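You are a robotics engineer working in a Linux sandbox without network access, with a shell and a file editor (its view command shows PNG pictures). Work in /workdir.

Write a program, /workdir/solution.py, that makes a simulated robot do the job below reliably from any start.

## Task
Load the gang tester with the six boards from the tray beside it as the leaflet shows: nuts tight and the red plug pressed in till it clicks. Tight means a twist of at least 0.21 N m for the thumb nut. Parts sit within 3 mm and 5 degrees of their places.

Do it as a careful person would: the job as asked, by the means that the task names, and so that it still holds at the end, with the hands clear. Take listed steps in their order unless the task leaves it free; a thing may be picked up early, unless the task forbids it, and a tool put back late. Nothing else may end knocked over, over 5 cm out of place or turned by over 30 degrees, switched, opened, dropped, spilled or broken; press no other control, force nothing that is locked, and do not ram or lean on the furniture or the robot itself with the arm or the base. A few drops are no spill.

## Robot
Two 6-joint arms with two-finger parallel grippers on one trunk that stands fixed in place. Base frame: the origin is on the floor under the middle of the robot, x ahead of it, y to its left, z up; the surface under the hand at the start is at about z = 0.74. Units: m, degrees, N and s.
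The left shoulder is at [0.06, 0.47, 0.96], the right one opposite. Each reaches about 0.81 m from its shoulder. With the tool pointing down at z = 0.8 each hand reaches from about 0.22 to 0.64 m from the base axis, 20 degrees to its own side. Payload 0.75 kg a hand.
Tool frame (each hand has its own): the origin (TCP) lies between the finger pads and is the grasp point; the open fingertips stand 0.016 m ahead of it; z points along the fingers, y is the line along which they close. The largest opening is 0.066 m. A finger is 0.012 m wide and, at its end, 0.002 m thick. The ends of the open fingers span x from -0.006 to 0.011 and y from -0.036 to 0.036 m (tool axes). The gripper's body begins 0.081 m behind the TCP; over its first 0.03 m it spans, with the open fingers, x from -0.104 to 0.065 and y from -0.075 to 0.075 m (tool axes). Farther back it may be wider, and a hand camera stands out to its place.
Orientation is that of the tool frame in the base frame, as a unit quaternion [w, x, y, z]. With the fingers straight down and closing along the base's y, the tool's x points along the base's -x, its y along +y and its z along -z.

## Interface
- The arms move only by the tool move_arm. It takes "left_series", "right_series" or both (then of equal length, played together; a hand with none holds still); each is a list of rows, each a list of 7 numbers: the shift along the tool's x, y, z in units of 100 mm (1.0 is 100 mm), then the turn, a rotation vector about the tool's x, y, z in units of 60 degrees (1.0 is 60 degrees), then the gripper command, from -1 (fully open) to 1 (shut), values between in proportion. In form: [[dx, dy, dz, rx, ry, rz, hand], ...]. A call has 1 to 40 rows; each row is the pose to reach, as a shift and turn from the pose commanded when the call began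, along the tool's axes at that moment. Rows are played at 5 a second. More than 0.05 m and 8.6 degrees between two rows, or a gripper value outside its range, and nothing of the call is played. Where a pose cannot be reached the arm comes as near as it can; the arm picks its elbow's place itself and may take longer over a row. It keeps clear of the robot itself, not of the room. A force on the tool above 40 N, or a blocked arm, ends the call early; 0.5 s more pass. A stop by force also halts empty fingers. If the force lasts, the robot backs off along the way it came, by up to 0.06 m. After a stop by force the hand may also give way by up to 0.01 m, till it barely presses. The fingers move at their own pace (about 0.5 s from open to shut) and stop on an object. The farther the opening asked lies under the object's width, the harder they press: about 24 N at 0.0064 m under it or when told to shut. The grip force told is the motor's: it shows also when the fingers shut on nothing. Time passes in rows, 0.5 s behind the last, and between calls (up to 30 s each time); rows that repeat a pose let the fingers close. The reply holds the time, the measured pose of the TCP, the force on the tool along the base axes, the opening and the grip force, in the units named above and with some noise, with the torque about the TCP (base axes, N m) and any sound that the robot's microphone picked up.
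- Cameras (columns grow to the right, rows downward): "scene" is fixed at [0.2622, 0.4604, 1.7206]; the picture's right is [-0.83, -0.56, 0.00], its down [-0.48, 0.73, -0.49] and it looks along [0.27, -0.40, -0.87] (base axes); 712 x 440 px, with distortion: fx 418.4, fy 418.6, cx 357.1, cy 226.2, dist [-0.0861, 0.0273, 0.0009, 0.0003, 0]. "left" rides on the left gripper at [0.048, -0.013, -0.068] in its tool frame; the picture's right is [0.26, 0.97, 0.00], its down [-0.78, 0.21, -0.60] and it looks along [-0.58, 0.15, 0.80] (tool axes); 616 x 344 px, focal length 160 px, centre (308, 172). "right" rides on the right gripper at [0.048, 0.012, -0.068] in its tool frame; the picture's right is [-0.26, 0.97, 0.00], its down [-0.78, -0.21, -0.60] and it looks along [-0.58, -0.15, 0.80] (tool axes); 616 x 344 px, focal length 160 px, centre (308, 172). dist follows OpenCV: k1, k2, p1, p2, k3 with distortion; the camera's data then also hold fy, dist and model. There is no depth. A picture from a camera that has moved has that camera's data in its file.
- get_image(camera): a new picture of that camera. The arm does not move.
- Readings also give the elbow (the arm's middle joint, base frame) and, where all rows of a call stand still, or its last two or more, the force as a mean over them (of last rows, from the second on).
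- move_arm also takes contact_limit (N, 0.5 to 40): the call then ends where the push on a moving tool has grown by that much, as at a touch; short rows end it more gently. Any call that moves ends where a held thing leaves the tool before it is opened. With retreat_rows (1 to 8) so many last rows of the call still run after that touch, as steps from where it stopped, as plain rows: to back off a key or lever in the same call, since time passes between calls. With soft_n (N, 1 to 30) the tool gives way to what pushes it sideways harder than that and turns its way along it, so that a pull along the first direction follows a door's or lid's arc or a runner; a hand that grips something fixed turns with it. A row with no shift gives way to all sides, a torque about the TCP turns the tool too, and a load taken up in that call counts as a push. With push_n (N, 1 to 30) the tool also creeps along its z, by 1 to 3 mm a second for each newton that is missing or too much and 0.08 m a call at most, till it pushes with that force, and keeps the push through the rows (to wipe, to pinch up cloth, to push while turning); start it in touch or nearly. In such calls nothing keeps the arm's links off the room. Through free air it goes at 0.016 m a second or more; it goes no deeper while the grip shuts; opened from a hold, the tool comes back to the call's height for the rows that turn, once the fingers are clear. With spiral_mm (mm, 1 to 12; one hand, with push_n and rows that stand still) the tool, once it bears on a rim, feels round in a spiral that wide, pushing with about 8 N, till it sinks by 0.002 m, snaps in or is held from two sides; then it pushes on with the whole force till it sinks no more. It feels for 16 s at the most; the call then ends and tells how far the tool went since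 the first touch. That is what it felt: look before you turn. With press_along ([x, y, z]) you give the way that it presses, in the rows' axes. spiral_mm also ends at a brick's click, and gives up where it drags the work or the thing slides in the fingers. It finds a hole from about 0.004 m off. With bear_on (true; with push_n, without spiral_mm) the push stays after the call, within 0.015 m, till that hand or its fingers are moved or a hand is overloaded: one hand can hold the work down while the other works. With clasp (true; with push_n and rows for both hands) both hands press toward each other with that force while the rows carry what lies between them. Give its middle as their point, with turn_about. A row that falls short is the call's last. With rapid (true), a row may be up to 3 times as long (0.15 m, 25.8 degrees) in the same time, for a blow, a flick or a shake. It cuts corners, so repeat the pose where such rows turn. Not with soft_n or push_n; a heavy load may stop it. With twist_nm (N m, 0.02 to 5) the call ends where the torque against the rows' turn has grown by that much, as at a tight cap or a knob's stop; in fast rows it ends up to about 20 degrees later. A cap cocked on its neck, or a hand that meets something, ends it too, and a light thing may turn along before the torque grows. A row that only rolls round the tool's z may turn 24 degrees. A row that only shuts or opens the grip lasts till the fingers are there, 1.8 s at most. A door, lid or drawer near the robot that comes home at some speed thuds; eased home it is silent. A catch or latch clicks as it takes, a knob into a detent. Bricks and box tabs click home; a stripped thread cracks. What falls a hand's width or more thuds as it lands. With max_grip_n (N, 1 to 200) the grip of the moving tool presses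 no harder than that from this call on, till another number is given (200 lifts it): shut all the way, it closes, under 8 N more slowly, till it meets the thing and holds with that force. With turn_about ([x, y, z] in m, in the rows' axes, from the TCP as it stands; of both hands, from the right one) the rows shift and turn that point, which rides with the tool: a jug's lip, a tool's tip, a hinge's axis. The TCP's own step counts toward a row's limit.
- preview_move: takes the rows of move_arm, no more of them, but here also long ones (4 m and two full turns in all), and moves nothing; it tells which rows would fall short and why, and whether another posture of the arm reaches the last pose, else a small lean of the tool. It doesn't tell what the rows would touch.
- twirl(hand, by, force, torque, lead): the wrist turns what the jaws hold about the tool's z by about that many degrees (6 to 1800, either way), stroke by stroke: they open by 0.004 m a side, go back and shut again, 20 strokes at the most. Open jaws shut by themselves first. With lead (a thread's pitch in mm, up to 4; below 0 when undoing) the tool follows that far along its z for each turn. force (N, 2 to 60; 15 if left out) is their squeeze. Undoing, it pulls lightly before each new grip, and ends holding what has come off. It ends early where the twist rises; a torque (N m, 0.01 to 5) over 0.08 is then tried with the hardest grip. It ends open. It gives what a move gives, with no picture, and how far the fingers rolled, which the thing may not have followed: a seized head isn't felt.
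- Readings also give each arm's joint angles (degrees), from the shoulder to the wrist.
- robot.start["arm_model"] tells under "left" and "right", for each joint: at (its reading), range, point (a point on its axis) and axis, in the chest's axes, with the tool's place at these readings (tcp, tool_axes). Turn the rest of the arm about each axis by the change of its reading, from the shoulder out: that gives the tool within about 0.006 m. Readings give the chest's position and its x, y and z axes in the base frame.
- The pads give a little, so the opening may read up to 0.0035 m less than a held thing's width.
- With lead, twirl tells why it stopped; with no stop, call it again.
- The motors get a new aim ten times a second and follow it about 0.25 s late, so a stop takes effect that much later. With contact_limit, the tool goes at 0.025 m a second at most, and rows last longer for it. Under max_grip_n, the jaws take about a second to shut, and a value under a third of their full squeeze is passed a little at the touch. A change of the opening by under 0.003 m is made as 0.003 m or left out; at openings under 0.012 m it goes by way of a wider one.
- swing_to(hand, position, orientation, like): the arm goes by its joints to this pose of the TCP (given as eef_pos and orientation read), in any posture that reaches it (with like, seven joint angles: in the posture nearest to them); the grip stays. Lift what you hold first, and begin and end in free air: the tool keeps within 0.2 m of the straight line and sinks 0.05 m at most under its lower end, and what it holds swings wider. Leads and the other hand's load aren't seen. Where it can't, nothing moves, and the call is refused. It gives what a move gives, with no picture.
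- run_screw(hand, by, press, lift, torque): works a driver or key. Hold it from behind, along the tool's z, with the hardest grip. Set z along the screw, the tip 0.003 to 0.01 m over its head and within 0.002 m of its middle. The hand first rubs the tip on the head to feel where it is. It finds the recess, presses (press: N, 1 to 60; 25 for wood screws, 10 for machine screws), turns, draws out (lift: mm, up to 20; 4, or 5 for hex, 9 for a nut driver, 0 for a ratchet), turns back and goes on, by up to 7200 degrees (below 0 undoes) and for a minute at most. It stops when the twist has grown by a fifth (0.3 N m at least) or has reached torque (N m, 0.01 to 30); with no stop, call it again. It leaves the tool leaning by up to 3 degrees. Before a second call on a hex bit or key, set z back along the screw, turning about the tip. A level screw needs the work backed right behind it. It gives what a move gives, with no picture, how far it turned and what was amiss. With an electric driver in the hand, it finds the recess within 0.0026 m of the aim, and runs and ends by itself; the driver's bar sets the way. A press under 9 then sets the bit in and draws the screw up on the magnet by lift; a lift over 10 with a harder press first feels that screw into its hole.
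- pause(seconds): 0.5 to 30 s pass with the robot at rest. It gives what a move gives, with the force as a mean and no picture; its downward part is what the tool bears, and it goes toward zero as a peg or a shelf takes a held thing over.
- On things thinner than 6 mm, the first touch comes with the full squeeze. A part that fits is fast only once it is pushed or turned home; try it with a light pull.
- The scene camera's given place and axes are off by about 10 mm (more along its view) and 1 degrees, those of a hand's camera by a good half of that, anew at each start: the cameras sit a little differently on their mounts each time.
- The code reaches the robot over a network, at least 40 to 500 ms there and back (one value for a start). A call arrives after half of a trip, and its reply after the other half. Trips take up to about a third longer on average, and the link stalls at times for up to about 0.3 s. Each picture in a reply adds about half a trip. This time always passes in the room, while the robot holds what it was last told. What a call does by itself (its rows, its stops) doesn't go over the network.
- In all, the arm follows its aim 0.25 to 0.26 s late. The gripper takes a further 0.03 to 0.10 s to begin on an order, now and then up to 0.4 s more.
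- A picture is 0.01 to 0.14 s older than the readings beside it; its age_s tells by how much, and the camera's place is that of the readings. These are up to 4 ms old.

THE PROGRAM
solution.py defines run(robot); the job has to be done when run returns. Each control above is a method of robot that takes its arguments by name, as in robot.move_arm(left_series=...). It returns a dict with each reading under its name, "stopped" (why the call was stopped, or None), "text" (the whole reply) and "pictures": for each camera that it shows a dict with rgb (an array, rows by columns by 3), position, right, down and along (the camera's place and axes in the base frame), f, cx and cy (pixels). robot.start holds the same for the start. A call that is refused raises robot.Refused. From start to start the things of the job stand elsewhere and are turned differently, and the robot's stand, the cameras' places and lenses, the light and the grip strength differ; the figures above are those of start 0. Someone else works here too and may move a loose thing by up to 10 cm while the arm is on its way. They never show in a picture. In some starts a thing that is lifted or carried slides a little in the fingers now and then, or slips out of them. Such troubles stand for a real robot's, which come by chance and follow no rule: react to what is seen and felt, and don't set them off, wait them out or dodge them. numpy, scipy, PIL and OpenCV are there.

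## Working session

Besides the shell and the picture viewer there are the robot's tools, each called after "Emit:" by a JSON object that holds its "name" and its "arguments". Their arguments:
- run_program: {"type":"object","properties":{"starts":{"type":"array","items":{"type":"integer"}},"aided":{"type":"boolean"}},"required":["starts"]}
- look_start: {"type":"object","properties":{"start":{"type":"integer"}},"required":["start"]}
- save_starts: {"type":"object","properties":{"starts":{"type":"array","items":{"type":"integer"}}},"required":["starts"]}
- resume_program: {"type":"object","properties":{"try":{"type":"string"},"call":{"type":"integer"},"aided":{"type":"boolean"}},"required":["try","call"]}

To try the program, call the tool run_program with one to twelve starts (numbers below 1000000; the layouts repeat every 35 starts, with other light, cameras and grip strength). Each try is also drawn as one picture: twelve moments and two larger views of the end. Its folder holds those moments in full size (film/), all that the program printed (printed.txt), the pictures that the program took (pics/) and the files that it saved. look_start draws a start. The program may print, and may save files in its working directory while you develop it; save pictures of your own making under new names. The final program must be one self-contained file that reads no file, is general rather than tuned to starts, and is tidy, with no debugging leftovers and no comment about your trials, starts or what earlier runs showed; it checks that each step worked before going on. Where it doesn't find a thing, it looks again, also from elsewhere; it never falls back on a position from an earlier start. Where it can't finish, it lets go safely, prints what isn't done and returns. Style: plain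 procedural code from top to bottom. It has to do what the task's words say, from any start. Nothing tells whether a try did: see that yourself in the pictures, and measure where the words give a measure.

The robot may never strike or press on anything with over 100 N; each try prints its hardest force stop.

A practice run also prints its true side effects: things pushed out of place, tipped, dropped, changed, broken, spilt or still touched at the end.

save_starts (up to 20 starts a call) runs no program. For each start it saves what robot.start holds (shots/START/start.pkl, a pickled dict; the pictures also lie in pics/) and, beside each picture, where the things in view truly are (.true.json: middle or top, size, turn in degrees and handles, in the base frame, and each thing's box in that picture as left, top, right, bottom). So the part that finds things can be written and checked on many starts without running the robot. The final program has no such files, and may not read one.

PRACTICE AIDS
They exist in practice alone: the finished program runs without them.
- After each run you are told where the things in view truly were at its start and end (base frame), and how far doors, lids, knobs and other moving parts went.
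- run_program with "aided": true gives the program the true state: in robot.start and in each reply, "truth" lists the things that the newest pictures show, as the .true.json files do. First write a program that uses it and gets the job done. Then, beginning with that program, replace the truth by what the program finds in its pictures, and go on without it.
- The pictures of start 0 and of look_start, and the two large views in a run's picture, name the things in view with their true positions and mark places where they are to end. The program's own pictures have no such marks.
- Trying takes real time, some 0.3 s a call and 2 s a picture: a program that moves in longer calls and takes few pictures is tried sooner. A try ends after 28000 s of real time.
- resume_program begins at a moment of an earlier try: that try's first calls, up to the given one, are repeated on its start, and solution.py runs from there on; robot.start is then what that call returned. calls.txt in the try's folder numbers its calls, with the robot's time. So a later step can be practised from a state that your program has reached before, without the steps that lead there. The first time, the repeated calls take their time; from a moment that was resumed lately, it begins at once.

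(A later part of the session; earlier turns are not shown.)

```bash
cd /workdir; cat src/p8.py src/p8n.py src/p9.py
```

```text
# ---------------------------------------------------------------- looking about

# Where a hand looks from (base frame, for the right hand): x, y, z, yaw, pitch, roll.
LOOKOUTS = [(0.47, -0.12, 1.0, 20, 35, 170), (0.36, 0.0, 0.92, 25, 28, 170), (0.50, -0.08, 0.93, 30, 10, 0),
            (0.56, -0.33, 0.97, 5, 35, 185), (0.44, -0.36, 0.98, 5, 25, 185)]
REST = (0.36, -0.40, 1.0, 0, 15, 190)


def connect(robot, name, side):
    arm = Record(robot=robot, name=name, side=side, grip=-1.0, load=None, held=None, heard='',
                 base=None, error=np.zeros(len(ERROR)), doubt=np.diag(ERROR ** 2),
                 seen_at=np.zeros(6), balance=np.ones(3, np.float32))
    note(arm, robot.start)
    anchor(arm)
    return arm


def posture(arm, x, y, z, yaw, pitch, roll):
    return inverse(arm.side, tool_pose([x, arm.side * y, z], arm.side * yaw, pitch, arm.side * roll))


def parked(arm):
    return np.abs(arm.q - posture(arm, *REST)).max() < 5


def park(arm, things):
    if not parked(arm):
        travel(arm, things, posture(arm, *REST))


def look(arm, things):
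    view = snap(arm)
    load = [(BODY[arm.load.kind], locate(arm) @ arm.held)] if arm.load else []
    view.placed = learn(arm, view, placed(things) + load)
    view.hand = fingers(locate(arm), arm.gap)
    return view


def update_all(things, view):
    for kind in LOOKS:
        update(things, view, kind)


def calibrate(arm):
    """Look the table over, and learn from that where the camera sits on the hand and how the arm errs. Gives the pictures."""
    views = []
    for lookout in LOOKOUTS:
        play(arm, [posture(arm, *lookout)])
        views.append(snap(arm))
    play(arm, [posture(arm, *REST)])
    arm.eye = max((find_fingers(view) for view in views), key=lambda f: f[0])[1]
    if not find_tester(arm, views) or not any([learn(arm, view) for view in views]):
        raise Trouble('the tester is not in sight')
    for view in views:
        T = locate(arm, view.q)
        view.pose, view.hand = T @ arm.eye, fingers(T, view.gap)
    return views


def lost(things, kind):
    return sum(t.kind == kind for t in things) < sum(wanted == kind for wanted, _ in seats())


def scan(arm, things, kind):
    """Look at what lies about, and hunt for a thing of a kind if one is missing."""
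    view = look(arm, things)
    update_all(things, view)
    if lost(things, kind):
        hunt(things, view, kind)
    return view


def survey(arms, things, kind):
    """Look from one place after another, never quite the same, till no thing of a kind is missing and a loose one shows."""
    arms = sorted(arms, key=parked)
    for (arm, other), lookout in product((arms, arms[::-1]), LOOKOUTS):
        with suppress(Trouble):
            park(other, things)
            arm.grip = -1.0
            travel(arm, things, posture(arm, *lookout + np.random.uniform([-0.03, -0.03, 0, -10, 0, 0], [0.02, 0.03, 0.02, 10, 5, 0])))
            view = scan(arm, things, kind)
            if not lost(things, kind) and any(thing.view is view for thing in loose(things, kind)):
                return


# ---------------------------------------------------------------- taking up and setting down

PRESS, CATCH = 6, 0.005


def fit_load(arm, view, scene):
    """Fit the load to a picture: as it was held, unless its having slid fits clearly better, the more so in a flat view."""
    body, T = BODY[arm.load.kind], locate(arm)
    slips = [T @ frame([0.002 * x, 0, 0.002 * z], ry(5 * a)) @ arm.held for x, z, a in product(range(-6, 7), range(-6, 7), range(-3, 4))]
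    starts = [T @ arm.held, slips[search(view, body, T @ arm.held, scene, slips).argmax()]]
    pinched = np.abs(arm.held[1, :3])
    sigma = np.r_[0.004 - 0.0033 * pinched, 0.7 + 5.3 * pinched]
    kept = fit(view, body, starts[0], scene, np.minimum(sigma, [0.0007] * 3 + [0.7] * 3), (3, 2, 2))
    slid = max((fit(view, body, S, scene, sigma, (3, 2, 2)) for S in starts), key=lambda f: f.share)
    flatness = max(0, 0.45 - abs(unit(apply(inv(kept.pose), view.pose[:3, 3]))[2]))
    return kept if slid.share < kept.share + 20 / (kept.count + 100) - 0.04 + flatness / 2 else slid


def check_load(arm, things):
    """Measure how the load sits in the fingers, and give its pose."""
    view = look(arm, things)
    found = fit_load(arm, view, FIXED + view.hand + placed(things))
    if found.share > 0.55 and found.count > 40:
        arm.held = inv(locate(arm)) @ found.pose
    return locate(arm) @ arm.held


def clear_off(arm, things, kind):
    """Open the hand, lift it clear, and see what lies under it."""
    if arm.load:
        arm.load.merit, arm.load = 0, None
    things[:] = [t for t in things if t.merit > 0]
    set_fingers(arm, opening(arm.gap) if arm.gap > 0.012 else 0.066)
    play(arm, upward(arm, arm.q, max(0.01, 0.15 - locate(arm)[2, 3])))
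    scan(arm, things, kind)


def sighted(thing, view, expected):
    """The thing's pose as this picture shows it, turned as expected."""
    if thing.view is not view:
        thing.merit = 0
        raise Trouble(f'a {thing.kind} is not where it was')
    seen = min(alike(thing.kind, resting(thing.pose)), key=lambda T: np.abs(between(expected, T)[3:]).max())
    seen = seen @ frame(R=rz(-between(expected, seen)[5])) if thing.kind == 'nut' else seen
    if apart(seen, expected) > 0.015 or np.abs(between(expected, seen)[3:]).max() > 10:
        raise Trouble(f'a {thing.kind} has moved')
    return seen


def reach(arm, things, grip):
    """Bring the fingers to just above their place at a thing, steering by the pictures. Gives the thing's pose."""
    thing = grip.thing
    arm.grip = 1 - opening(grip.width) / 0.033
    travel(arm, things, within_reach(arm, raised(grip.source @ grip.G, 0.04)))
    thing.merit = 1
    view = look(arm, things)
    if thing.fallen:
        reconsider(things, view, thing)
    update_all(things, view)
    source = sighted(thing, view, grip.source)
    if crowding(grip.width - 0.003, raised(source @ grip.G, TOUCH), obstacles(things, thing)) == np.inf:
        raise Trouble(f'no room to take a {thing.kind}')
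    slide(arm, raised(source @ grip.G, 0.015))
    view = look(arm, things)
    update(things, view, thing.kind)
    return sighted(thing, view, source)


def drag(arm, things, move):
    """Draw a thing along under the fingertips, and see where it has got to."""
    T = raised(reach(arm, things, move) @ move.G, -TOUCH)
    slide(arm, T, 0.006, True)
    play(arm, [arm.goal] + straight(arm, T, frame(move.shift) @ T), 0.006, True, PRESS)
    move.thing.pose, move.thing.merit = frame(move.shift) @ move.thing.pose, 1
    ease(arm)
    clear_off(arm, things, move.thing.kind)


def pick(arm, things, grip):
    thing, source = grip.thing, reach(arm, things, grip)
    goal = raised(source @ grip.G, -0.0025 * (thing.kind == 'board'))
    slide(arm, goal, 0.006)
    miss = (goal - locate(arm))[:3, 3]
    if np.linalg.norm(miss * [1, 1, 0.7]) > 0.0035:
        slide(arm, frame(miss / 2) @ goal, 0.006)
    if (locate(arm) - goal)[2, 3] > 0.0055:
        raise Trouble(f'the fingers do not get down beside a {thing.kind}')
    ease(arm)
    set_fingers(arm, 0)
    if not -0.005 < arm.gap - grip.width < 0.002:
        raise Trouble(f'the fingers missed a {thing.kind}')
    held = inv(locate(arm)) @ source
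    arm.load, thing.state = thing, 'held'
    arm.held = frame(held[:3, 3] * [1, 0, 1], inv(grip.G)[:3, :3])
    play(arm, upward(arm, arm.q, 0.03), 0.012)
    check_load(arm, things)


def standing_off(kind, P, target):
    """How far the highest corner of a thing stands above its place."""
    corners = BODY[kind].corners * [1, 1, 0]
    return (apply(P, corners) - apply(target, corners))[:, 2].max()


def seated(kind, P, target, extra=0):
    return (standing_off(kind, P, target) < GRASP[kind].play + extra and apart(P, target) < 0.002 + extra
            and np.abs(between(target, P)[3:]).max() < 11)


def settle(arm, things, target):
    """Press the load lightly onto its place, steer it by the pictures and work it about till it drops in."""
    kind, shift = arm.load.kind, np.zeros(2)
    entry = height = GRASP[kind].entry
    for turn in range(7):
        depth = max(0, height - 0.002)
        ring = circle(*shift, min(0.001 + 0.0004 * turn, 0.003 if height else 0.0015), 8) if turn else []
        goals = [target @ frame([x, y, depth]) @ inv(arm.held) for x, y in [shift] + ring + [shift]]
        down = straight(arm, locate(arm, arm.goal), goals[0])
        play(arm, down + [within_reach(arm, T) for T in goals[1:]], 0.004, True, [0] * len(down) + [PRESS] * len(goals[1:]))
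        P = check_load(arm, things)
        if seated(kind, P, target):
            return True
        off = between(target, P)
        if off[2] > entry + 0.008:
            raise Trouble(f'something is in the way of a {kind}')
        shift, height = np.clip(shift - 0.6 * off[:2], -0.005, 0.005), off[2] if off[2] > entry - 0.003 else 0
    return False


def press_home(arm):
    """Push the load straight down, harder and harder, till it clicks."""
    q = joints(arm, raised(locate(arm), -0.002))
    for push in range(9, 36, 3):
        if arm.force[2] < 32 and not clicked(arm):
            play(arm, [q], 0.004, True, push)
    return clicked(arm)


def clicked(arm):
    return 'snap' in arm.heard or 'click' in arm.heard


def approach(arm, things, target):
    """Bring the load to just above its place."""
    height = GRASP[arm.load.kind].entry + HOVER
    travel(arm, things, within_reach(arm, raised(target @ inv(arm.held), height + 0.02), 30))
    check_load(arm, things)
    slide(arm, raised(target @ inv(arm.held), height))
    check_load(arm, things)


def inspect(view, thing, things, target):
    """Fit a thing where it was let go. Where the picture agrees as well with its standing over the target, that holds."""
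    body, scene = BODY[thing.kind], FIXED + view.hand + placed(things, thing)
    free = fit(view, body, thing.pose, scene, [0.01] * 3 + [5] * 3)
    over = fit(view, body, target, scene, [0.001, 0.001, 0.005, 2, 2, 3])
    return over if over.share > free.share - 0.04 else free


def release(arm, things, target):
    """Let go, back off, and see where the thing has come to lie. If it doesn't show, it counts as missing."""
    thing = arm.load
    thing.pose, thing.state, thing.merit, arm.load = locate(arm) @ arm.held, 'loose', 1, None
    ease(arm)
    set_fingers(arm, opening(arm.gap))
    play(arm, upward(arm, arm.q, 0.03), 0.012)
    found = inspect(look(arm, things), thing, things, target)
    thing.pose = found.pose
    if found.share < 0.55:
        thing.merit = 0
        raise Trouble(f'a {thing.kind} does not show where it was let go')


def set_down(arm, things, target):
    approach(arm, things, target)
    slide(arm, raised(target @ inv(arm.held), -0.003), 0.006, True)
    if target[2, 2] > UPRIGHT:
        return release(arm, things, target)
    ease(arm)
    clear_off(arm, things, arm.load.kind)


def fit_in(arm, things, target):
    """Seat the load and let it go. The plug first rests on its catch and is then pressed home."""
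    kind, arm.heard = arm.load.kind, ''
    rest = raised(target, CATCH * (kind == 'plug'))
    for _ in range(3):
        approach(arm, things, rest)
        T = raised(target @ inv(arm.held), 0.005)
        if crowding(arm.gap - 0.003, T, obstacles(things)) == np.inf or joints(arm, T)[2] < 25:
            raise Trouble(f'a {kind} has slid too far in the fingers')
        if settle(arm, things, rest) and (kind != 'plug' or press_home(arm)):
            return release(arm, things, target)
    raise Trouble(f'a {kind} does not go in')


# ---------------------------------------------------------------- turning a nut

TURNING, LEAD, TWIST = raised(grip_pose('nut', 0, 0, 42, 0), 0.0015), 0.00125, 0.3


def stroke(arm, centre):
    """The headings, clockwise, over which the hand can turn a nut."""
    outward = centre - apply(arm.base, shoulder(arm.side))
    headings = np.degrees(np.arctan2(outward[1], outward[0])) + np.arange(60, -61, -2)
    return [a for a in headings if joints(arm, frame(centre, rz(a)) @ TURNING)[2] > 41]


def facing(arm):
    return heading(locate(arm) @ inv(TURNING))


def swing(arm, centre, last, **options):
    """Turn the hand about the upright through a point, on to a heading."""
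    first = facing(arm)
    headings = np.linspace(first, last, int(abs(last - first) / 7.5) + 2)
    play(arm, [joints(arm, frame(centre, rz(a)) @ TURNING) for a in headings], touching=True, **options)


def turn_nut(arm, nut, first, last):
    """Grip a nut, turn it, let go and go back. Tells whether its twist ended the stroke."""
    width, centre, stalled = GRASP['nut'].ways[0][2], nut.pose[:3, 3], False
    set_fingers(arm, 0)
    if abs(arm.gap - width) > 0.003:
        raise Trouble('the fingers missed a nut')
    try:
        swing(arm, centre, last, push=3 * (centre[2] > BAR_TOP + 0.006), twist_nm=TWIST)
    except Trouble as trouble:
        stalled = 'torque' in str(trouble)
        if not stalled:
            raise
    nut.pose = frame([*centre[:2], max(BAR_TOP, centre[2] - LEAD * (first - facing(arm)) / 360)])
    set_fingers(arm, opening(width))
    anchor(arm)
    swing(arm, nut.pose[:3, 3], first)
    return stalled


def gauge(arm, things, nut):
    """Measure how high a nut stands on its stud."""
    view = look(arm, things)
    scene = FIXED + view.hand + placed(things, nut)
    found = max((fit(view, BODY['nut'], raised(nut.pose, h), scene, [0.0005, 0.0005, 0.004, 0.1, 0.1, 0.1]) for h in (-0.003, 0, 0.003)),
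                key=lambda f: f.share)
    if found.share > 0.47:
        nut.pose = frame([*nut.pose[:2, 3], found.pose[2, 3]])


def tighten(arm, things, nut):
    """Run a nut down stroke by stroke. Tells whether it is tight: down on the bar, its twist has ended three strokes."""
    headings, stalled, stalls = stroke(arm, nut.pose[:3, 3]), False, 0
    start, arm.grip = frame(nut.pose[:3, 3], rz(headings[0])) @ TURNING, 1 - opening(GRASP['nut'].ways[0][2]) / 0.033
    travel(arm, things, within_reach(arm, raised(start, 0.025)))
    look(arm, things)
    slide(arm, start)
    for count in range(40):
        if stalled or count % 6 == 0:
            gauge(arm, things, nut)
        stalls += stalled and nut.pose[2, 3] < BAR_TOP + 0.0012
        if stalls == 3:
            break
        stalled = turn_nut(arm, nut, headings[0], headings[-1])
    play(arm, upward(arm, arm.q, 0.03), 0.012)
    return stalls == 3


# ---------------------------------------------------------------- the job

def recover(arm, things, kind):
    """Get the hand empty and clear after a step that didn't work."""
    for attempt in range(4):
        try:
            if not arm.load or arm.gap < 0.012 or attempt > 1:
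                return clear_off(arm, things, kind)
            play(arm, upward(arm, arm.q, 0.02), 0.012)
            return set_down(arm, things, laying(arm, things))
        except Trouble as trouble:
            print(trouble)


def carry_out(arms, things, kind, move, seat):
    arm = move.arm
    try:
        park(arms[arm is arms[0]], things)
        if move.width < 0:
            return drag(arm, things, move)
        pick(arm, things, move)
        target = laying(arm, things) if move.target is None else move.target
        (fit_in if apart(target, seat) < 0.01 else set_down)(arm, things, target)
    except Trouble as trouble:
        print(trouble)
        recover(arm, things, kind)


def occupant(arms, things, kind, targets):
    """The loose thing that has been seen to sit in a seat, if there is one. The plug must have clicked."""
    for thing, target in product(loose(things, kind), targets):
        plugged = any(map(clicked, arms)) and apart(thing.pose, target) < 0.008
        if plugged if kind == 'plug' else seated(kind, thing.pose, target, 0.0006):
            thing.state, thing.pose = 'set', target
            return thing
    return None


def install(arms, things, kind, seat):
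    """Fill one seat. Gives the thing that sits there."""
    targets = alike(kind, seat)
    for _ in range(20):
        move = plan(arms, things, kind, targets)
        if move:
            carry_out(arms, things, kind, move, seat)
        else:
            things[:] = [t for t in things if t.kind != kind or t.state != 'loose']
        if lost(things, kind):
            survey(arms, things, kind)
        thing = occupant(arms, things, kind, targets)
        if thing:
            return thing
    raise Trouble(f'no {kind} could be seated')


def fasten(arms, things, nut):
    """Tighten a nut with the arm that has the longer stroke there."""
    other, arm = sorted(arms, key=lambda a: len(stroke(a, nut.pose[:3, 3])))
    for _ in range(3):
        try:
            park(other, things)
            if tighten(arm, things, nut):
                return
        except Trouble as trouble:
            print(trouble)
            recover(arm, things, 'nut')
    raise Trouble('a nut does not get tight')


def prepare(robot):
    left, right = arms = [connect(robot, 'left', -1), connect(robot, 'right', 1)]
    play(left, [posture(left, *REST)])
    views = calibrate(right) + calibrate(left)
    leaflet = max(map(find_leaflet, views[::len(LOOKOUTS)]), key=lambda f: f.share)
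    things = [fixture('leaflet', leaflet.pose), fixture('stand', nudge(right.error[18:24]) @ right.base)]
    for view in views:
        update_all(things, view)
    for kind in LOOKS:
        if lost(things, kind):
            survey(arms, things, kind)
    for thing in things:
        thing.fallen = False
    return arms, things


def run(robot):
    arms, things, steps = [], [], seats()
    try:
        arms, things = prepare(robot)
        while steps:
            kind, seat = steps[0]
            thing = install(arms, things, kind, seat)
            if kind == 'nut':
                fasten(arms, things, thing)
            steps.pop(0)
    except (Trouble, robot.Refused) as trouble:
        print(trouble)
    for arm in arms:
        with suppress(Trouble, robot.Refused):
            if arm.load:
                recover(arm, things, arm.load.kind)
            arm.grip = -1.0
            park(arm, things)
    for kind, seat in steps:
        print(f'not done: the {kind} at x = {seat[0, 3]:.3f}, y = {seat[1, 3]:.3f} of the tester')
    if not steps:
        print('done: boards, heads and bars seated, nuts tight, plug clicked in')
```

```bash
cd /workdir; cat mk.sh dev/hook.py dev/chaos.py dev/core.py dev/t71.py dev/t77.py; ls; ls dev; ls runs 2>/dev/null | tail -30
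```

```text
#!/bin/sh
# mk.sh [extra files]: build solution.py from src (+ dev extras)
cat /workdir/src/p*.py "$@" > /workdir/solution.py; python -m py_compile /workdir/solution.py


# ---- dev hooks
import pickle,time,copy,json,os,traceback
np.set_printoptions(linewidth=220,suppress=True,precision=1)
LOGF=open('log.txt','w'); NV=[0]; MM=np.array([1e3,1e3,1e3,1,1,1]); NOW=[0]; TRUTH=[None]; NC=[0]; TARGET=[np.eye(4)]
def log(*a): print('%6.1f'%NOW[0],*a,file=LOGF,flush=True)
def six(T,A=np.eye(4)):
    return np.r_[(T[:3,3]-A[:3,3])*1e3,Rotation.from_matrix(T[:3,:3]@A[:3,:3].T).as_rotvec(degrees=True)]
def wrap(name):
    def deco(f):
        if name in globals():
            g=globals()[name]; globals()[name]=lambda *a,**k: f(g,*a,**k)
    return deco
class Spy:
    def __init__(s,r): s.r=r; s.start=r.start; s.Refused=r.Refused
    def __getattr__(s,n):
        f=getattr(s.r,n)
        def call(**k):
            NC[0]+=1
            try: out=f(**k)
            except s.Refused as e: log('REFUSED',n,e); raise
            NOW[0]=out.get('t',NOW[0])
            if n=='move_arm': MOVE[0]=out
            if out.get('truth'): TRUTH[0]=out['truth']
            txt=' '.join(l for l in out.get('text','').split('\n') if not l.startswith(('left_','right_','chest','t:')))
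            if any('sound' in k or 'hear' in k for k in out): log('KEYS',[(k,out[k]) for k in out if 'sound' in k or 'hear' in k])
            if out.get('stopped') or any(w in out.get('text','') for w in('sound','click','thud','crack','short','heard')) or n not in('move_arm','get_image','swing_to'): log('TEXT',n,'|',txt[:400])
            return out
        return call
NAMES=dict(board='board',head='head',bar='bar',nut='nut',plug='plug')
def true_of(kind,P):
    tr=TRUTH[0]
    if not tr: return ''
    tr=tr['things'] if isinstance(tr,dict) else tr
    c=[(np.array(t['centre'])-[.5585,-.0298,.74],t) for t in tr if NAMES[kind] in t['name']]
    if not c: return ''
    p,t=min(c,key=lambda c:np.linalg.norm(c[0]-P[:3,3]))
    return 'TRUE %s y%d t%d'%((p*1e3).round(1),t['yaw'],t['tilt']) if np.linalg.norm(p-P[:3,3])<.04 else 'TRUE far'
@wrap('slide')
def _(g,arm,T,*a,**k):
    A=locate(arm); g(arm,T,*a,**k); log('  slide',arm.name[0],'by',six(T,A)[:3],'err',six(locate(arm),T),'F',arm.force)
@wrap('travel')
def _(g,arm,things,q,*a,**k):
    t0=time.process_time(); g(arm,things,q,*a,**k); T=locate(arm,q); log('  travel',arm.name[0],(T[:3,3]*1e3).round(),'err',six(locate(arm),T),'q',arm.q.round(),'cpu %.1f'%(time.process_time()-t0))
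@wrap('set_fingers')
def _(g,arm,gap,**k):
    A=locate(arm); g(arm,gap,**k); log('  fingers %.0f ->%.1f'%(gap*1e3,arm.gap*1e3),'moved',six(locate(arm),A)[:3],'F',arm.force)
@wrap('look')
def _(g,arm,things):
    A=locate(arm); v=g(arm,things); NV[0]+=1; arm.innov=six(locate(arm),A); arm.placed=v.placed
    if not arm.load: log('  look',NV[0],'call',NC[0],v.placed,arm.innov[:3])
    os.makedirs('views',exist_ok=True)
    pickle.dump(dict(rgb=np.clip(v.rgb,0,255).astype(np.uint8),pose=v.pose,T=locate(arm),gap=float(arm.gap),held=arm.held,load=arm.load and arm.load.kind,name=arm.name,q=arm.q,truth=TRUTH[0],
                     things=[(t.kind,t.state,t.pose) for t in things if t.state!='held']),open('views/%d.pkl'%NV[0],'wb'))
    return v
@wrap('check_load')
def _(g,arm,things):
    H=arm.held; P=g(arm,things); f=FOUND[0]
    log('  load v%d'%NV[0],'+' if arm.placed else '-','%.2f/%d'%(f.share,f.count),'slip',(between(H,arm.held)*MM)[[0,2,4]],'off',six(P,TARGET[0]),'up %.1f'%(1e3*standing_off(arm.load.kind,P,TARGET[0])),'Fz %.0f'%arm.force[2],true_of(arm.load.kind,P)); return P
@wrap('release')
def _(g,arm,things,*a):
    t=arm.load
    try: return g(arm,things,*a)
    finally: f=FOUND[0]; log('RELEASED',t.kind,'%.2f/%d'%(f.share,f.count),six(t.pose,a[0]),'up %.1f'%(1e3*standing_off(t.kind,t.pose,a[0])),true_of(t.kind,t.pose))
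FOUND=[None]
for _n in('fit_load','inspect'):
    @wrap(_n)
    def _(g,*a): FOUND[0]=g(*a); return FOUND[0]
@wrap('hunt')
def _(g,things,view,kind):
    n=len(things); t0=time.process_time(); g(things,view,kind)
    log('HUNT v%d'%NV[0],kind,[(six(t.pose).round().tolist(),'tilt %.0f'%np.degrees(np.arccos(t.pose[2,2])),true_of(kind,t.pose)) for t in things[n:]],'cpu %.1f'%(time.process_time()-t0))
@wrap('reconsider')
def _(g,things,view,thing):
    P=thing.pose; t0=time.process_time(); g(things,view,thing); log('RECON v%d'%NV[0],thing.kind,'tilt %.0f -> %.0f'%(tilt(P),tilt(thing.pose)),'moved %.0f'%(1e3*apart(P,thing.pose)),true_of(thing.kind,thing.pose),'cpu %.1f'%(time.process_time()-t0))
@wrap('drag')
def _(g,arm,things,move):
    P=move.thing.pose; g(arm,things,move); log('RESULT drag',six(move.thing.pose,P).round(),'wanted',(move.shift*1e3).round(),true_of(move.thing.kind,move.thing.pose))
@wrap('survey')
def _(g,*a): log('SURVEY',a[2]); g(*a)
@wrap('update_all')
def _(g,things,view):
    old={id(t):t.pose for t in things}; keep=list(things); t0=time.process_time(); g(things,view)
    log('  update',''.join('%s%d '%(k,len(loose(things,k))) for k in LOOKS),'new',[(t.kind,six(t.pose)[[0,1,2,5]].round().tolist()) for t in things if id(t) not in old and t.kind!='tray' and NV[0]],'gone',[t.kind for t in keep if t.merit==0],'cpu %.1f'%(time.process_time()-t0))
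def desc(o):
    if o is None or o.cost==np.inf: return None
    if o.width<0: return 'DRAG %s c%.1f from %s by %s'%(o.arm.name[0],o.cost,six(o.source)[:3].round(),(o.shift*1e3).round())
    if o.target is None: return 'RIGHT %s c%.1f from %s tilt %.0f hand %.0f camup %.1f w%.0f'%(o.arm.name[0],o.cost,six(o.source)[:3].round(),tilt(o.source),180-tilt(o.source@o.G),(o.source@o.G)[2,0],o.width*1e3)
    z=o.G[:3,2]; return '%s c%.1f p%.0f %s from %s to %s'%(o.arm.name[0],o.cost,np.degrees(np.arctan2(z[0],-z[2])),'flip' if o.G[1,1]<0 else '',six(o.source)[[0,1,2,5]].round(),six(o.target)[[0,1,2,5]].round())
@wrap('plan')
def _(g,arms,things,kind,*a):
    t0=time.process_time(); o=g(arms,things,kind,*a); log('PLAN',kind,desc(o),'call',NC[0],'cpu %.1f'%(time.process_time()-t0))
    if o and getattr(o,'target',None) is not None: TARGET[0]=o.target
    return o
def tilt(T): return np.degrees(np.arccos(np.clip(T[2,2],-1,1)))
@wrap('laying')
def _(g,arm,things):
    t0=time.process_time(); P=g(arm,things); TARGET[0]=P; log('LAYING',six(P)[:3].round(),'tilt %.0f hand %.0f'%(tilt(P),180-tilt(P@inv(arm.held))),'cpu %.1f'%(time.process_time()-t0)); return P
@wrap('recover')
def _(g,*a,**k):
    log('TROUBLE',traceback.format_exc().strip().split('\n')[-1]); return g(*a,**k)
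def save_state(arms,things,tag):
    ts=[Record(**{**vars(t),'view':None}) for t in things]
    pickle.dump(([{**{k:v for k,v in vars(a).items() if k!='robot'},'load':next((c for c,t in zip(ts,things) if t is a.load),None)} for a in arms],ts,NC[0]),open('state_%s.pkl'%tag,'wb')); log('STATE',tag,'call',NC[0],'cpu %.0f real %.0f'%(time.process_time(),time.time()-T0))
def load_state(robot,path):
    A,things,NC[0]=pickle.load(open(path,'rb')); [vars(t).setdefault('fallen',False) for t in things]; return [Record(robot=robot,**{'heard':'',**a}) for a in A],things
T0=time.time()
job=run
SEAT=[0]
@wrap('install')
def _(g,arms,things,kind,seat):
    k=[i for i,(a,b) in enumerate(seats()) if np.allclose(b,seat)][0]
    if k==0: log([(t.kind,six(t.pose)[[0,1,2,5]].round().tolist()) for t in things])
    save_state(arms,things,k); return g(arms,things,kind,seat)
@wrap('gauge')
def _(g,arm,things,nut):
    z=nut.pose[2,3]; r=g(arm,things,nut); log('  gauge %.1f -> %.1f'%(z*1e3,nut.pose[2,3]*1e3),r,true_of('nut',nut.pose)); return r
@wrap('swing')
def _(g,arm,centre,last,**k):
    first=facing(arm); st=''
    try: g(arm,centre,last,**k)
    except Trouble as t: st='STALL'; raise
    finally:
        if k: log('  swing %.0f>%.0f at %.0f %s gap %.1f Tz %.2f'%(first,last,facing(arm),st or 'free',arm.gap*1e3,MOVE[0][arm.name+'_torque'][2]),'F',arm.force,'err',six(locate(arm),frame(centre,rz(facing(arm)))@TURNING)[:3])
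MOVE=[None]
@wrap('tighten')
def _(g,arm,things,nut):
    r=g(arm,things,nut); log('RESULT tighten',arm.name,r,'%.1f'%(nut.pose[2,3]*1e3)); return r
@wrap('press_home')
def _(g,arm):
    r=g(arm); log('RESULT press',r,arm.heard,'F',arm.force); return r
def main(robot): job(robot)
def find_state(robot,pattern):
    import glob
    c=[]
    for f in glob.glob('/workdir/runs/%s/state_*.pkl'%pattern):
        A,things,n=pickle.load(open(f,'rb'))
        c.append((sum(np.abs(forward(a['side'],a['q'])[:3,3]-robot.start[a['name']+'_eef_pos']).sum() for a in A),f))
    log('RESUME',min(c)); return min(c)[1]
def resume(pattern):
    global main
    def main(robot):
        global prepare,seats
        path=find_state(robot,pattern); arms,things=load_state(robot,path); first=int(path.split('_')[-1][:-4]); NOW[0]=robot.start['t']
        if not any(t.kind=='leaflet' for t in things): things.append(fixture('leaflet',pickle.load(open('/workdir/dev/leaflets.pkl','rb'))[path.split('/')[-2]]))
        prepare=lambda robot:(arms,things)
        ALL=seats; calls=[0]
        def some():
            calls[0]+=1; return ALL()[first:] if calls[0]==1 else ALL()
        seats=some; job(robot)
def run(robot):
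    robot=Spy(robot)
    try: main(robot)
    except Exception: log(traceback.format_exc()); print(traceback.format_exc()[-400:])
class Stop(BaseException): pass
LIMIT=[1e9]
_call=Spy.__getattr__
def _ga(s,n):
    if NOW[0]>LIMIT[0]: log('LIMIT'); raise Stop
    return _call(s,n)
Spy.__getattr__=_ga
_run=run
def run(robot):
    try: _run(robot)
    except Stop: pass
CH=Record(armed=False,n=0,p=1.0,most=99,rng=np.random.default_rng(int(time.time()*1e3)%100000+os.getpid()))
@wrap('approach')
def _(g,arm,things,target):
    CH.armed=CH.route and CH.n<CH.most and CH.rng.random()<CH.p; CH.route=False
    try: g(arm,things,target)
    finally: CH.armed=False
CH.route=False
@wrap('pick')
def _(g,arm,things,move):
    g(arm,things,move); CH.route=move.target is not None
@wrap('send')
def _(g,arm,aims,**k):
    if not(CH.armed and arm.load and len(aims)>5): return g(arm,aims,**k)
    CH.armed=False; CH.n+=1; r=CH.rng; g(arm,aims[:int(r.uniform(.25,.85)*(len(aims)-2))+1]); A=arm.aim
    lean=np.degrees(np.arctan2(A[2,0],-A[2,2])); turn=np.array([r.uniform(-25,25),np.clip(lean+r.choice([-1,1])*r.uniform(25,55),-50,60)-lean,0])*[1,1,1]
    best=max((raised(A,.04)@nudge(np.r_[0,0,0,turn*[1,s,1]]) for s in(1,-1)),key=lambda T:-T[2,2] if -T[2,2]<.5 else 1+r.random())
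    d=between(raised(A,.04),best); g(arm,[raised(A,.02),raised(A,.04)]+[raised(A,.04)@nudge(d*f) for f in np.linspace(.1,1,10)])
    P=locate(arm)@arm.held; arm.grip=-1.; g(arm,[arm.aim]*4); arm.grip=1.; g(arm,[arm.aim]*3); anchor(arm)
    log('DROP',CH.n,arm.load.kind,'at',six(P)[:3].round(),'tilt %.0f'%tilt(P)); raise Trouble('the held thing left the tool')
def ticket():
    for i in range(1000):
        try: os.close(os.open('/workdir/dev/tickets/%d'%i,os.O_CREAT|os.O_EXCL)); return i
        except FileExistsError: pass
def juggle(PLANS):
    global main
    def main(robot):
        todo=PLANS[ticket()%len(PLANS)]; log('RESULT todo',todo); arms,things=prepare(robot)
        for kind,n in todo:
            S=[s for k,s in seats() if k==kind]; S=S[1:] if kind=='board' else S; CH.n=0; idle=0
            while idle<7:
                seat=S[CH.rng.integers(len(S))]; move=plan(arms,things,kind,alike(kind,seat)); before=CH.n
                if move and getattr(move,'target',None) is not None and CH.n>=n: break
                if move: carry_out(arms,things,kind,move,seat)
                else: things[:]=[t for t in things if t.kind!=kind or t.state!='loose']
                if lost(things,kind): survey(arms,things,kind)
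                idle=0 if CH.n>before else idle+1+3*lost(things,kind)
            log('RESULT juggle',kind,CH.n,'stuck' if idle>=7 else 'ok')
import sys,pickle,json,glob,os,time
sys.path.insert(0,'/workdir/dev')
from zoom import *
for _f in sorted(glob.glob('/workdir/src/p*.py')): exec(compile(open(_f).read(),_f,'exec'))
np.set_printoptions(linewidth=200,suppress=True,precision=2)
def draw(view,items,s=2,crop=None,gamma=.7):
    im=cv2.resize(np.clip(view.rgb,0,255).astype(np.uint8)[...,::-1],None,fx=s,fy=s,interpolation=cv2.INTER_CUBIC); im=(255*(im/255.)**gamma).astype(np.uint8)
    for uv,c in items:
        for u in uv: cv2.circle(im,tuple(np.round((u+.5)*s*8-4).astype(int).tolist()),7,c,-1,cv2.LINE_AA,3)
    if crop: im=im[int(crop[1]*s):int(crop[3]*s),int(crop[0]*s):int(crop[2]*s)]
    return im
def picpose(p): return frame(p['position'],Rotation.from_matrix(np.array([p['right'],p['down'],p['along']]).T).as_matrix())
def read_pose(r,h): return frame(r[h+'_eef_pos'],Rotation.from_quat(np.roll(r[h+'_orientation'],-1)).as_matrix())
def mkview(rgb,pose): return Record(rgb=rgb.astype(np.float32),pose=pose,f=159.5,centre=np.array([307.5,171.5]),slopes={})
SIDE={'left':-1,'right':1}
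def ortho(view,T,z,x0,x1,y0,y1,res=.0005,gamma=.6,tick=.02):
    xs=np.arange(x1,x0,-res); ys=np.arange(y1,y0,-res); X,Y=np.meshgrid(xs,ys,indexing='ij')
    uv=pixel(view,apply(inv(view.pose)@T,np.c_[X.ravel(),Y.ravel(),np.full(X.size,z)])).reshape(*X.shape,2).astype(np.float32)
    im=cv2.remap(view.rgb,uv[...,0],uv[...,1],cv2.INTER_CUBIC); im=(255*(np.clip(im,0,255)/255)**gamma).astype(np.uint8)[...,::-1].copy()
    for x in np.arange(np.ceil(x0/tick),x1/tick)*tick:
        u=int((x1-x)/res); cv2.line(im,(0,u),(8,u),(0,0,255)); cv2.putText(im,'%d'%round(x*1e3),(10,u+4),0,.35,(0,0,255))
    for y in np.arange(np.ceil(y0/tick),y1/tick)*tick:
        u=int((y1-y)/res); cv2.line(im,(u,0),(u,8),(0,0,255)); cv2.putText(im,'%d'%round(y*1e3),(u-10,20),0,.35,(0,0,255))
    return im
def truths(n):
    th=json.load(open(f'shots/{n}/pics/000_scene.true.json'))['things']; return th
def lv(run,k):
    d=pickle.load(open(glob.glob(f'/workdir/runs/{run}*/views/{k}.pkl')[0],'rb')); v=mkview(d['rgb'],d['pose']); v.d=Record(**d); return v
from core import *
from show import sheet
def tilt(T): return np.degrees(np.arccos(np.clip(T[2,2],-1,1)))
def world(v):
    d=v.d; v.hand=fingers(d.T,d.gap); return [Record(kind=k,state=s,pose=P,merit=1,view=None,fallen=False) for k,s,P in d.things]
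def truth(v,kind,P):
    tr=v.d.truth; tr=tr['things'] if isinstance(tr,dict) else tr or []
    c=[(np.array(t['centre'])-[.5585,-.0298,.74],t) for t in tr if kind in t['name']]
    if not c: return ''
    m=apply(P,np.mean(BODY[kind].bounds,0)); p,t=min(c,key=lambda c:np.linalg.norm(c[0]-m)); return 'TRUE off %s t%d'%(((m-p)*1e3).round(),t['tilt'])
if __name__=='__main__':
  ims=[]
  for a in sys.argv[1:]:
    if '_' in a: run=a; continue
    if not a.isdigit(): kind=a; continue
    v=lv(run,int(a)); things=world(v); things=[t for t in things if not(t.kind==kind and t.state=='loose' and astray(t,things))] if kind=='board' else things
    sc=FIXED+v.hand+placed(things); t0=time.time(); items=[]
    for p in odd_blobs(v,kind,sc):
        f=any_pose(v,kind,p,sc); print(run,a,'blob',(p*1e3).round(),'%.2f/%d ev %.2f tilt %.0f'%(f.share,f.count,evidence(kind,f,sc),tilt(f.pose)),truth(v,kind,f.pose),'%.0fs'%(time.time()-t0),flush=True)
        items.append((outline(v,BODY[kind],f.pose,sc).uv,(0,0,255)))
        if convincing(kind,f) and evidence(kind,f,sc)>.18: break
    ims.append(draw(v,items,1))
  sheet(ims,2)
from t72 import *
def prep(run,k,kind,near=None):
    v=lv(run,k); things=world(v)
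    things=[t for t in things if not(t.kind==kind and t.state=='loose' and (astray(t,things) or near is not None and np.linalg.norm(t.pose[:2,3]-near[:2])<.04))]
    v.sc=FIXED+v.hand+placed(things); compare(v,kind,v.sc); return v
def mapim(v):
    m=cv2.resize(v.odd,None,fx=2,fy=2,interpolation=0); im=draw(v,[],1)//2; im[m[...,0]>0]=(0,0,255); im[m[...,1]>0]=(0,255,255); im[(m.max(2)==0)]//=3; return im
if __name__=='__main__':
  print({k:len(s.point) for k,s in SURFACE.items()}); ims=[]
  for a in sys.argv[1:]:
    if '_' in a: run=a; continue
    if not a.isdigit(): kind=a; continue
    t0=time.time(); v=prep(run,int(a),kind); print(run,a,kind,[(p*1e3).round().tolist() for p in odd_blobs(v,kind)],'%.1f'%(time.time()-t0)); ims.append(mapim(v))
  sheet(ims,2)
__pycache__
dev
mk.sh
pics
runs
shots
solution.py
src
start0
v
C39.pkl
V1.pkl
ba.py
cal_015_start4_left.pkl
cal_015_start4_right.pkl
cal_017_start13_left.pkl
cal_017_start13_right.pkl
cal_017_start2_left.pkl
cal_017_start2_right.pkl
cal_017_start9_left.pkl
cal_017_start9_right.pkl
cal_025_start0_left.pkl
cal_025_start0_right.pkl
cal_025_start7_left.pkl
cal_025_start7_right.pkl
cal_026_start11_left.pkl
cal_026_start11_right.pkl
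cal_026_start16_left.pkl
cal_026_start16_right.pkl
cal_026_start5_left.pkl
cal_026_start5_right.pkl
cal_026_start8_left.pkl
cal_026_start8_right.pkl
cal_029_start9_left.pkl
cal_029_start9_right.pkl
chaos.py
cols.pkl
core.py
drops.py
ex10.py
ex11.py
ex12.py
ex13.py
ex14.py
ex15.py
ex16.py
ex2.py
ex3.py
ex4.py
ex5.py
ex6.py
ex7.py
ex8.py
ex9.py
ex_base.py
eyes.pkl
fing.pkl
fing.py
geo.py
hook.py
js.sh
kin.py
leaflets.pkl
lib.py
par.py
par2.py
pnp.py
rb.py
refine.py
rn.py
rn2.py
rp.py
sheet.py
show.py
sl.sh
src_v1
src_v2
src_v3
src_v4
src_v5
sub.py
sum.sh
t1.py
t10.py
t11.py
t12.py
t13.py
t14.pkl
t14.py
t15.py
t16.py
t17.py
t18.py
t19.py
t2.py
t20.py
t21.py
t22.py
t23.py
t24.py
t25.py
t26.py
t27.py
t28.py
t28b.py
t29.py
t3.pkl
t3.py
t30.py
t31.py
t32.py
t4.pkl
t4.py
t40.py
t41.py
t42.py
t43.py
t44.py
t45.py
t46.py
t47.py
t48.py
t49.py
t5.pkl
t5.py
t50.py
t51.py
t52.py
t53.py
t54.py
t55.py
t56.py
t57.py
t58.py
t59.py
t6.py
t60.py
t61.py
t62.py
t63.py
t64.py
t65.py
t66.py
t67.py
t68.py
t69.py
t7.py
t70.py
t71.py
t72.py
t73.py
t74.py
t75.py
t76.py
t77.py
t8.py
t9.py
things2.pkl
tickets
tw.py
views.pkl
vis.py
zoom.py
017_start9
018_start13
019_start13
020_start13
021_start13
022_start13
023_start13
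024_start13
025_start0
025_start5
025_start7
026_start11
026_start16
026_start5
026_start8
027_start16
028_start16
029_start1
029_start10
029_start13
029_start3
029_start4
029_start9
030_start1
031_start0
031_start11
031_start16
031_start5
031_start7
031_start8
```

```bash
cd /workdir; cat dev/js.sh dev/sum.sh dev/sl.sh dev/t72.py dev/show.py dev/ex16.py dev/sub.py; for s in 5 11 16; do echo == $s; sh dev/js.sh 031_start$s | head -70; done
```

```text
#!/bin/sh
# js.sh run [width]: compact recovery log
grep -E "PLAN|DROP|RECON|LAYING|HUNT.*\[\(|TROUBLE|RESULT|RELEASED|Error" /workdir/runs/$1*/log.txt | grep -v "TROUBLE.*Trouble: the held" | sed -e 's/  */ /g' -e 's/\[ /[/g' -e 's/\. / /g' -e 's/\.\]/]/g' -e 's/\.0\([],]\)/\1/g' -e 's/<run_path>.Trouble: //' -e 's/ cpu.*//' -e 's/ call [0-9]*//' -e 's/^ *\([0-9]*\)\.[0-9]/\1/' -e 's/TROUBLE/!/' -e "s/[',()]//g" | cut -c1-${2:-100}
#!/bin/sh
for d in /workdir/runs/$1*; do basename $d; grep -E "RELEASED|HUNT|SURVEY|DROP|TROUBLE|FAILED|REFUSED|Error|RESULT" $d/log.txt | sed -e 's/  */ /g' -e 's/\[ /[/g' -e 's/\. / /g' -e 's/RELEASED //' -e 's/<run_path>.Trouble: //' -e 's/TRUE //' | cut -c1-${2:-110}; grep STATE $d/log.txt | tail -1; done
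#!/bin/sh
# compact log view: sl.sh run from to
sed -n "$2,$3p" /workdir/runs/$1*/log.txt | sed -e 's/  */ /g' -e 's/\[ /[/g' -e 's/ \]/]/g' -e 's/\. / /g' -e 's/\.\]/]/g' | cut -c1-${4:-170}
from t71 import *
def marks(v,kind,P,sc):
    e=outline(v,BODY[kind],P,sc); t,c=measure(v,e,2); ok=(c>.2)&(np.abs(((t-e.uv)*e.normal).sum(1))<1)
    return [(e.uv[ok],(0,255,0)),(e.uv[~ok],(0,0,255))]
def zoomed(v,kind,P,sc,px=320,plain=True):
    c=pixel(v,apply(inv(v.pose)@P,np.mean(BODY[kind].bounds,0))); uv=pixel(v,apply(inv(v.pose)@P,BODY[kind].corners)); w=int(min(170,np.abs(uv-c).max()*1.35+6))
    x,y=np.clip(c,[w,w],[616-w,344-w]).astype(int); s=px/2/w
    return [cv2.resize(draw(v,m,s,(x-w,y-w,x+w,y+w)),(px,px)) for m in [[]]*plain+[marks(v,kind,P,sc)]]
if __name__=='__main__':
  ims=[]; P=None
  for k in(51,50,52,57):
    v=lv('029_start4',k); things=world(v); sc=FIXED+v.hand+placed(things)
    if P is None: P=any_pose(v,'board',np.array([-.019,.191,0]),sc).pose
    f=max((fit(v,BODY['board'],S,sc,leeway(P)) for S in(P,slid_to_fit(v,'board',P,sc,4,4)[1])),key=lambda f:f.share); print(f.share,f.count); ims+=zoomed(v,'board',f.pose,sc)
  sheet(ims,4)
from core import *
def show(run,k,s=1.5,crop=None):
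    v=lv(run,k); d=v.d; hand=fingers(d.T,d.gap); ts=[(BODY[t[0]],t[2]) for t in d.things]
    load=[(BODY[d.load],d.T@d.held)] if d.load else []
    items=[(outline(v,TESTER,np.eye(4),hand+ts+load+[(TABLE,np.eye(4))]).uv,(0,255,0))]
    for b in load: items.append((outline(v,*b,FIXED+hand+ts).uv,(0,0,255)))
    for t,b in zip(d.things,ts):
        if t[1]=='loose' or t[0]=='tray': items.append((outline(v,*b,FIXED+hand+[o for o in ts if o is not b]).uv,(255,0,255)))
    im=draw(v,items,s,crop); cv2.putText(im,'%s v%d'%(run[4:],k),(5,15),0,.5,(0,0,255),1); return im
def sheet(ims,cols):
    while len(ims)%cols: ims.append(ims[0]*0)
    cv2.imwrite('/workdir/v/n.png',np.vstack([np.hstack(ims[i:i+cols]) for i in range(0,len(ims),cols)]))
if __name__=='__main__':
    s=float(sys.argv[1]); cols=int(sys.argv[2]); ims=[]
    for a in sys.argv[3:]:
        if '_' in a: run=a
        else: ims.append(show(run,int(a),s))
    sheet(ims,cols)
LIMIT[0]=1500
juggle([[('board',7)],[('head',7)],[('nut',7)],[('plug',7)],[('bar',3),('board',4)],[('plug',3),('head',4)]])
def sub(f,a,b):
    f='/workdir/src/%s.py'%f if f[0]=='p' and len(f)<4 else f
    s=open(f).read(); assert s.count(a)==1,(f,a,s.count(a)); open(f,'w').write(s.replace(a,b))
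== 5
0 RESULT todo [head 7]
67 PLAN head r c1.9 p12 flip from [-43 -301 1 1] to [-210 110 0 90]
142 DROP 1 head at [-132 16 150] tilt 47
145 PLAN head r c1.9 p-30 from [-125 -286 1 28] to [-33 0 58 180]
205 DROP 2 head at [-54 -164 175] tilt 46
288 PLAN head r c1.6 p21 flip from [-100 -381 3 20] to [33 -82 58 0]
345 ! stopped in row 4 right hand: the held thing left the tool; the commanded pose is now the measu
349 PLAN head l c2.0 p21 flip from [-306 45 1 134] to [-210 110 0 60]
379 RECON v16 head tilt 1 -> 1 moved 0 TRUE [-306.5 44.8 11 ] y44 t0
421 DROP 3 head at [-270 49 85] tilt 59
462 PLAN head r c1.5 p-6 from [-22 -390 2 -1] to [-210 -50 0 -60]
534 DROP 4 head at [-110 -144 136] tilt 36
673 HUNT v28 head [[-86 -328 21 -72 66 -66] tilt 91 TRUE [-75.5 -327.2 22 ] y-130 t90]
673 PLAN head RIGHT r c17.9 from [-86 -328 21] tilt 91 hand 43 camup -0.7 w50
701 RECON v29 head tilt 91 -> 90 moved 0 TRUE [-75.5 -327.2 22 ] y-130 t90
759 LAYING [-210 -50 -0] tilt 0 hand 49
782 RELEASED head 0.95/472 [2.4 0.1 0.4 0.7 0.4 -0.6] up 0.7 TRUE [-207.5 -50.2 11 ] y119 t0
782 PLAN head r c1.8 p-30 from [-144 -234 1 -115] to [-33 0 58 180]
794 RECON v35 head tilt 0 -> 0 moved 2 TRUE [-145.5 -233.2 11 ] y155 t0
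855 DROP 5 head at [-71 -116 167] tilt 21
896 HUNT v39 head [[-67 -115 76 97 -9 3] tilt 98 TRUE [-67.5 -127.2 72 ] y45 t98]
896 PLAN head RIGHT r c7.1 from [-67 -115 76] tilt 98 hand 47 camup 0.7 w50
939 RECON v40 head tilt 98 -> 100 moved 4 TRUE [-67.5 -127.2 72 ] y45 t98
939 ! a head is not where it was
1016 HUNT v42 head [[-66 -115 76 -18 -131 115] tilt 98 TRUE [-67.5 -127.2 72 ] y45 t98]
1016 PLAN head RIGHT r c7.0 from [-66 -115 76] tilt 98 hand 47 camup 0.7 w50
1059 RECON v43 head tilt 98 -> 98 moved 1 TRUE [-67.5 -127.2 72 ] y45 t98
1059 ! a head is not where it was
1135 HUNT v45 head [[-66 -114 76 99 -11 5] tilt 100 TRUE [-67.5 -127.2 72 ] y45 t98]
1135 PLAN head RIGHT r c7.7 from [-66 -114 76] tilt 100 hand 49 camup 0.7 w50
1178 RECON v46 head tilt 100 -> 80 moved 22 TRUE [-67.5 -127.2 72 ] y45 t98
1178 ! a head is not where it was
1254 HUNT v48 head [[-66 -115 72 -20 -134 111] tilt 101 TRUE [-67.5 -127.2 72 ] y45 t98]
1254 PLAN head RIGHT r c8.4 from [-66 -115 72] tilt 101 hand 47 camup 0.7 w50
1297 RECON v49 head tilt 101 -> 100 moved 1 TRUE [-67.5 -127.2 72 ] y45 t98
1297 ! a head is not where it was
1373 HUNT v51 head [[-67 -116 82 76 -10 4] tilt 77 TRUE [-67.5 -127.2 72 ] y45 t98]
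1373 PLAN head RIGHT r c3.6 from [-67 -116 82] tilt 77 hand 47 camup 0.7 w50
1415 RECON v52 head tilt 77 -> 100 moved 2 TRUE [-67.5 -127.2 72 ] y45 t98
1415 ! a head is not where it was
1491 HUNT v54 head [[-69 -138 78 -1 114 126] tilt 84 TRUE [-67.5 -127.2 72 ] y45 t98]
1491 PLAN head RIGHT r c9.9 from [-69 -138 78] tilt 84 hand 22 camup 0.4 w50
== 11
0 RESULT todo [plug 3 head 4]
60 PLAN plug r c0.9 p0 from [-76 -466 -0 134] to [-60 -149 46 0]
94 ! a plug is not where it was
113 PLAN plug r c0.9 p0 from [-75 -466 -2 145] to [-60 -149 46 0]
141 RECON v3 plug tilt 0 -> 6 moved 3
165 ! a plug is not where it was
170 PLAN plug r c0.9 p0 from [-74 -466 -1 145] to [-60 -149 46 0]
190 RECON v6 plug tilt 0 -> 7 moved 5
217 ! a plug is not where it was
221 PLAN plug r c0.9 p0 from [-74 -466 -1 145] to [-60 -149 46 0]
233 RECON v9 plug tilt 0 -> 0 moved 2
264 ! a plug is not where it was
270 PLAN plug r c0.9 p0 from [-75 -466 -1 145] to [-60 -149 46 0]
298 RECON v12 plug tilt 0 -> 0 moved 1
326 ! a plug is not where it was
331 PLAN plug r c0.9 p0 from [-75 -466 -1 146] to [-60 -149 46 0]
364 RECON v15 plug tilt 0 -> 7 moved 5
414 DROP 1 plug at [-58 -361 122] tilt 39
569 PLAN plug r c0.9 p0 from [-38 -608 -0 111] to [-60 -149 46 0]
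597 RECON v24 plug tilt 0 -> 92 moved 17
597 ! a plug is not where it was
630 PLAN plug r c0.9 p0 from [-37 -607 2 111] to [-60 -149 46 0]
663 RECON v26 plug tilt 0 -> 0 moved 1
695 ! a plug is not where it was
700 PLAN plug r c0.9 p0 from [-38 -607 1 109] to [-60 -149 46 0]
733 RECON v29 plug tilt 0 -> 3 moved 2
765 ! a plug is not where it was
770 PLAN plug r c0.9 p0 from [-39 -607 2 117] to [-60 -149 46 0]
802 RECON v32 plug tilt 0 -> 0 moved 1
834 ! a plug is not where it was
839 PLAN plug r c0.9 p0 from [-37 -606 2 110] to [-60 -149 46 0]
872 RECON v35 plug tilt 0 -> 0 moved 1
903 ! a plug is not where it was
909 PLAN plug r c0.9 p0 from [-37 -606 2 111] to [-60 -149 46 0]
942 RECON v38 plug tilt 0 -> 5 moved 2
973 ! a plug is not where it was
980 PLAN plug r c0.9 p0 from [-39 -607 1 117] to [-60 -149 46 0]
1013 RECON v41 plug tilt 0 -> 2 moved 2
1045 ! a plug is not where it was
1049 RESULT juggle plug 1 stuck
1049 PLAN head r c1.4 p-6 from [-84 -263 0 -10] to [-33 -82 58 180]
1124 DROP 1 head at [-70 -230 176] tilt 23
1145 PLAN head r c1.9 p-27 from [-37 -343 1 -16] to [-33 0 58 180]
1217 DROP 2 head at [-11 -101 187] tilt 71
1498 PLAN head r c2.2 p21 flip from [-81 -229 -0 6] to [33 -82 58 0]
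== 16
0 RESULT todo [bar 3 board 4]
59 PLAN bar r c2.3 p36 flip from [94 -291 -0 0] to [0 0 76 0]
118 DROP 1 bar at [84 -217 168] tilt 27
120 PLAN bar r c2.1 p-9 from [86 -242 2 -175] to [0 -82 76 180]
170 DROP 2 bar at [26 -123 174] tilt 6
172 PLAN bar r c2.5 p15 flip from [72 -290 0 -71] to [0 -82 76 0]
191 RECON v9 bar tilt 0 -> 0 moved 1 TRUE [71.5 -290.2 6 ] y19 t0
225 DROP 3 bar at [63 -240 185] tilt 8
227 PLAN bar r c3.0 p39 flip from [157 -340 -2 4] to [0 0 76 0]
227 RESULT juggle bar 3 ok
227 PLAN board l c2.5 p-6 from [-51 359 37 -5] to [-210 30 4 -90]
284 DROP 1 board at [-196 39 134] tilt 25
286 PLAN board r c3.4 p9 flip from [-194 21 3 -67] to [-210 30 4 0]
327 RECON v17 board tilt 0 -> 12 moved 20 TRUE far
327 ! a board is not where it was
347 PLAN board r c3.3 p9 flip from [-251 -8 3 -67] to [-210 30 4 90]
368 RECON v19 board tilt 0 -> 0 moved 1 TRUE [-251.5 -8.2 5 ] y-157 t0
409 DROP 2 board at [-231 24 103] tilt 31
412 PLAN board r c3.0 p27 flip from [-245 26 4 130] to [66 -82 56 0]
429 RECON v23 board tilt 0 -> 1 moved 1 TRUE [-245.5 25.8 5 ] y40 t0
475 DROP 3 board at [15 -53 215] tilt 45
478 HUNT v26 board [[34 -36 65 5 14 1] tilt 15 TRUE [34.5 -35.2 66 ] y-90 t15]
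478 PLAN board DRAG l c2.6 from [60 422 35] by [20 0 0]
556 RESULT drag [36 1 1 0 -0 -3] wanted [20 0 0] TRUE [92.5 423.8 37 ] y-99 t0
630 PLAN board l c3.4 p-3 from [-9 436 35 -8] to [-210 30 4 0]
712 DROP 4 board at [-72 180 118] tilt 28
715 PLAN board DRAG r c1.9 from [29 -31 66] by [17 -10 0]
750 RECON v36 board tilt 14 -> 15 moved 7 TRUE [34.5 -35.2 66 ] y-90 t15
810 HUNT v38 board [[16 -31 67 13 1 6] tilt 13 TRUE [15.5 -31.2 68 ] y-84 t13]
810 RESULT drag [22 -15 -2 -2 1 -4] wanted [17 -10 0] TRUE [15.5 -31.2 68 ] y-84 t13
847 PLAN board DRAG l c2.2 from [-66 174 3] by [-120 0 0]
888 RECON v40 board tilt 0 -> 0 moved 0 TRUE [-66.5 173.8 5 ] y-101 t0
939 RESULT drag [-113 -23 0 0 -0 3] wanted [-120 0 0] TRUE [-179.5 150.8 5 ] y-98 t0
939 PLAN board l c3.2 p-6 from [-180 151 4 -9] to [-210 30 4 -90]
939 RESULT juggle board 4 ok
```

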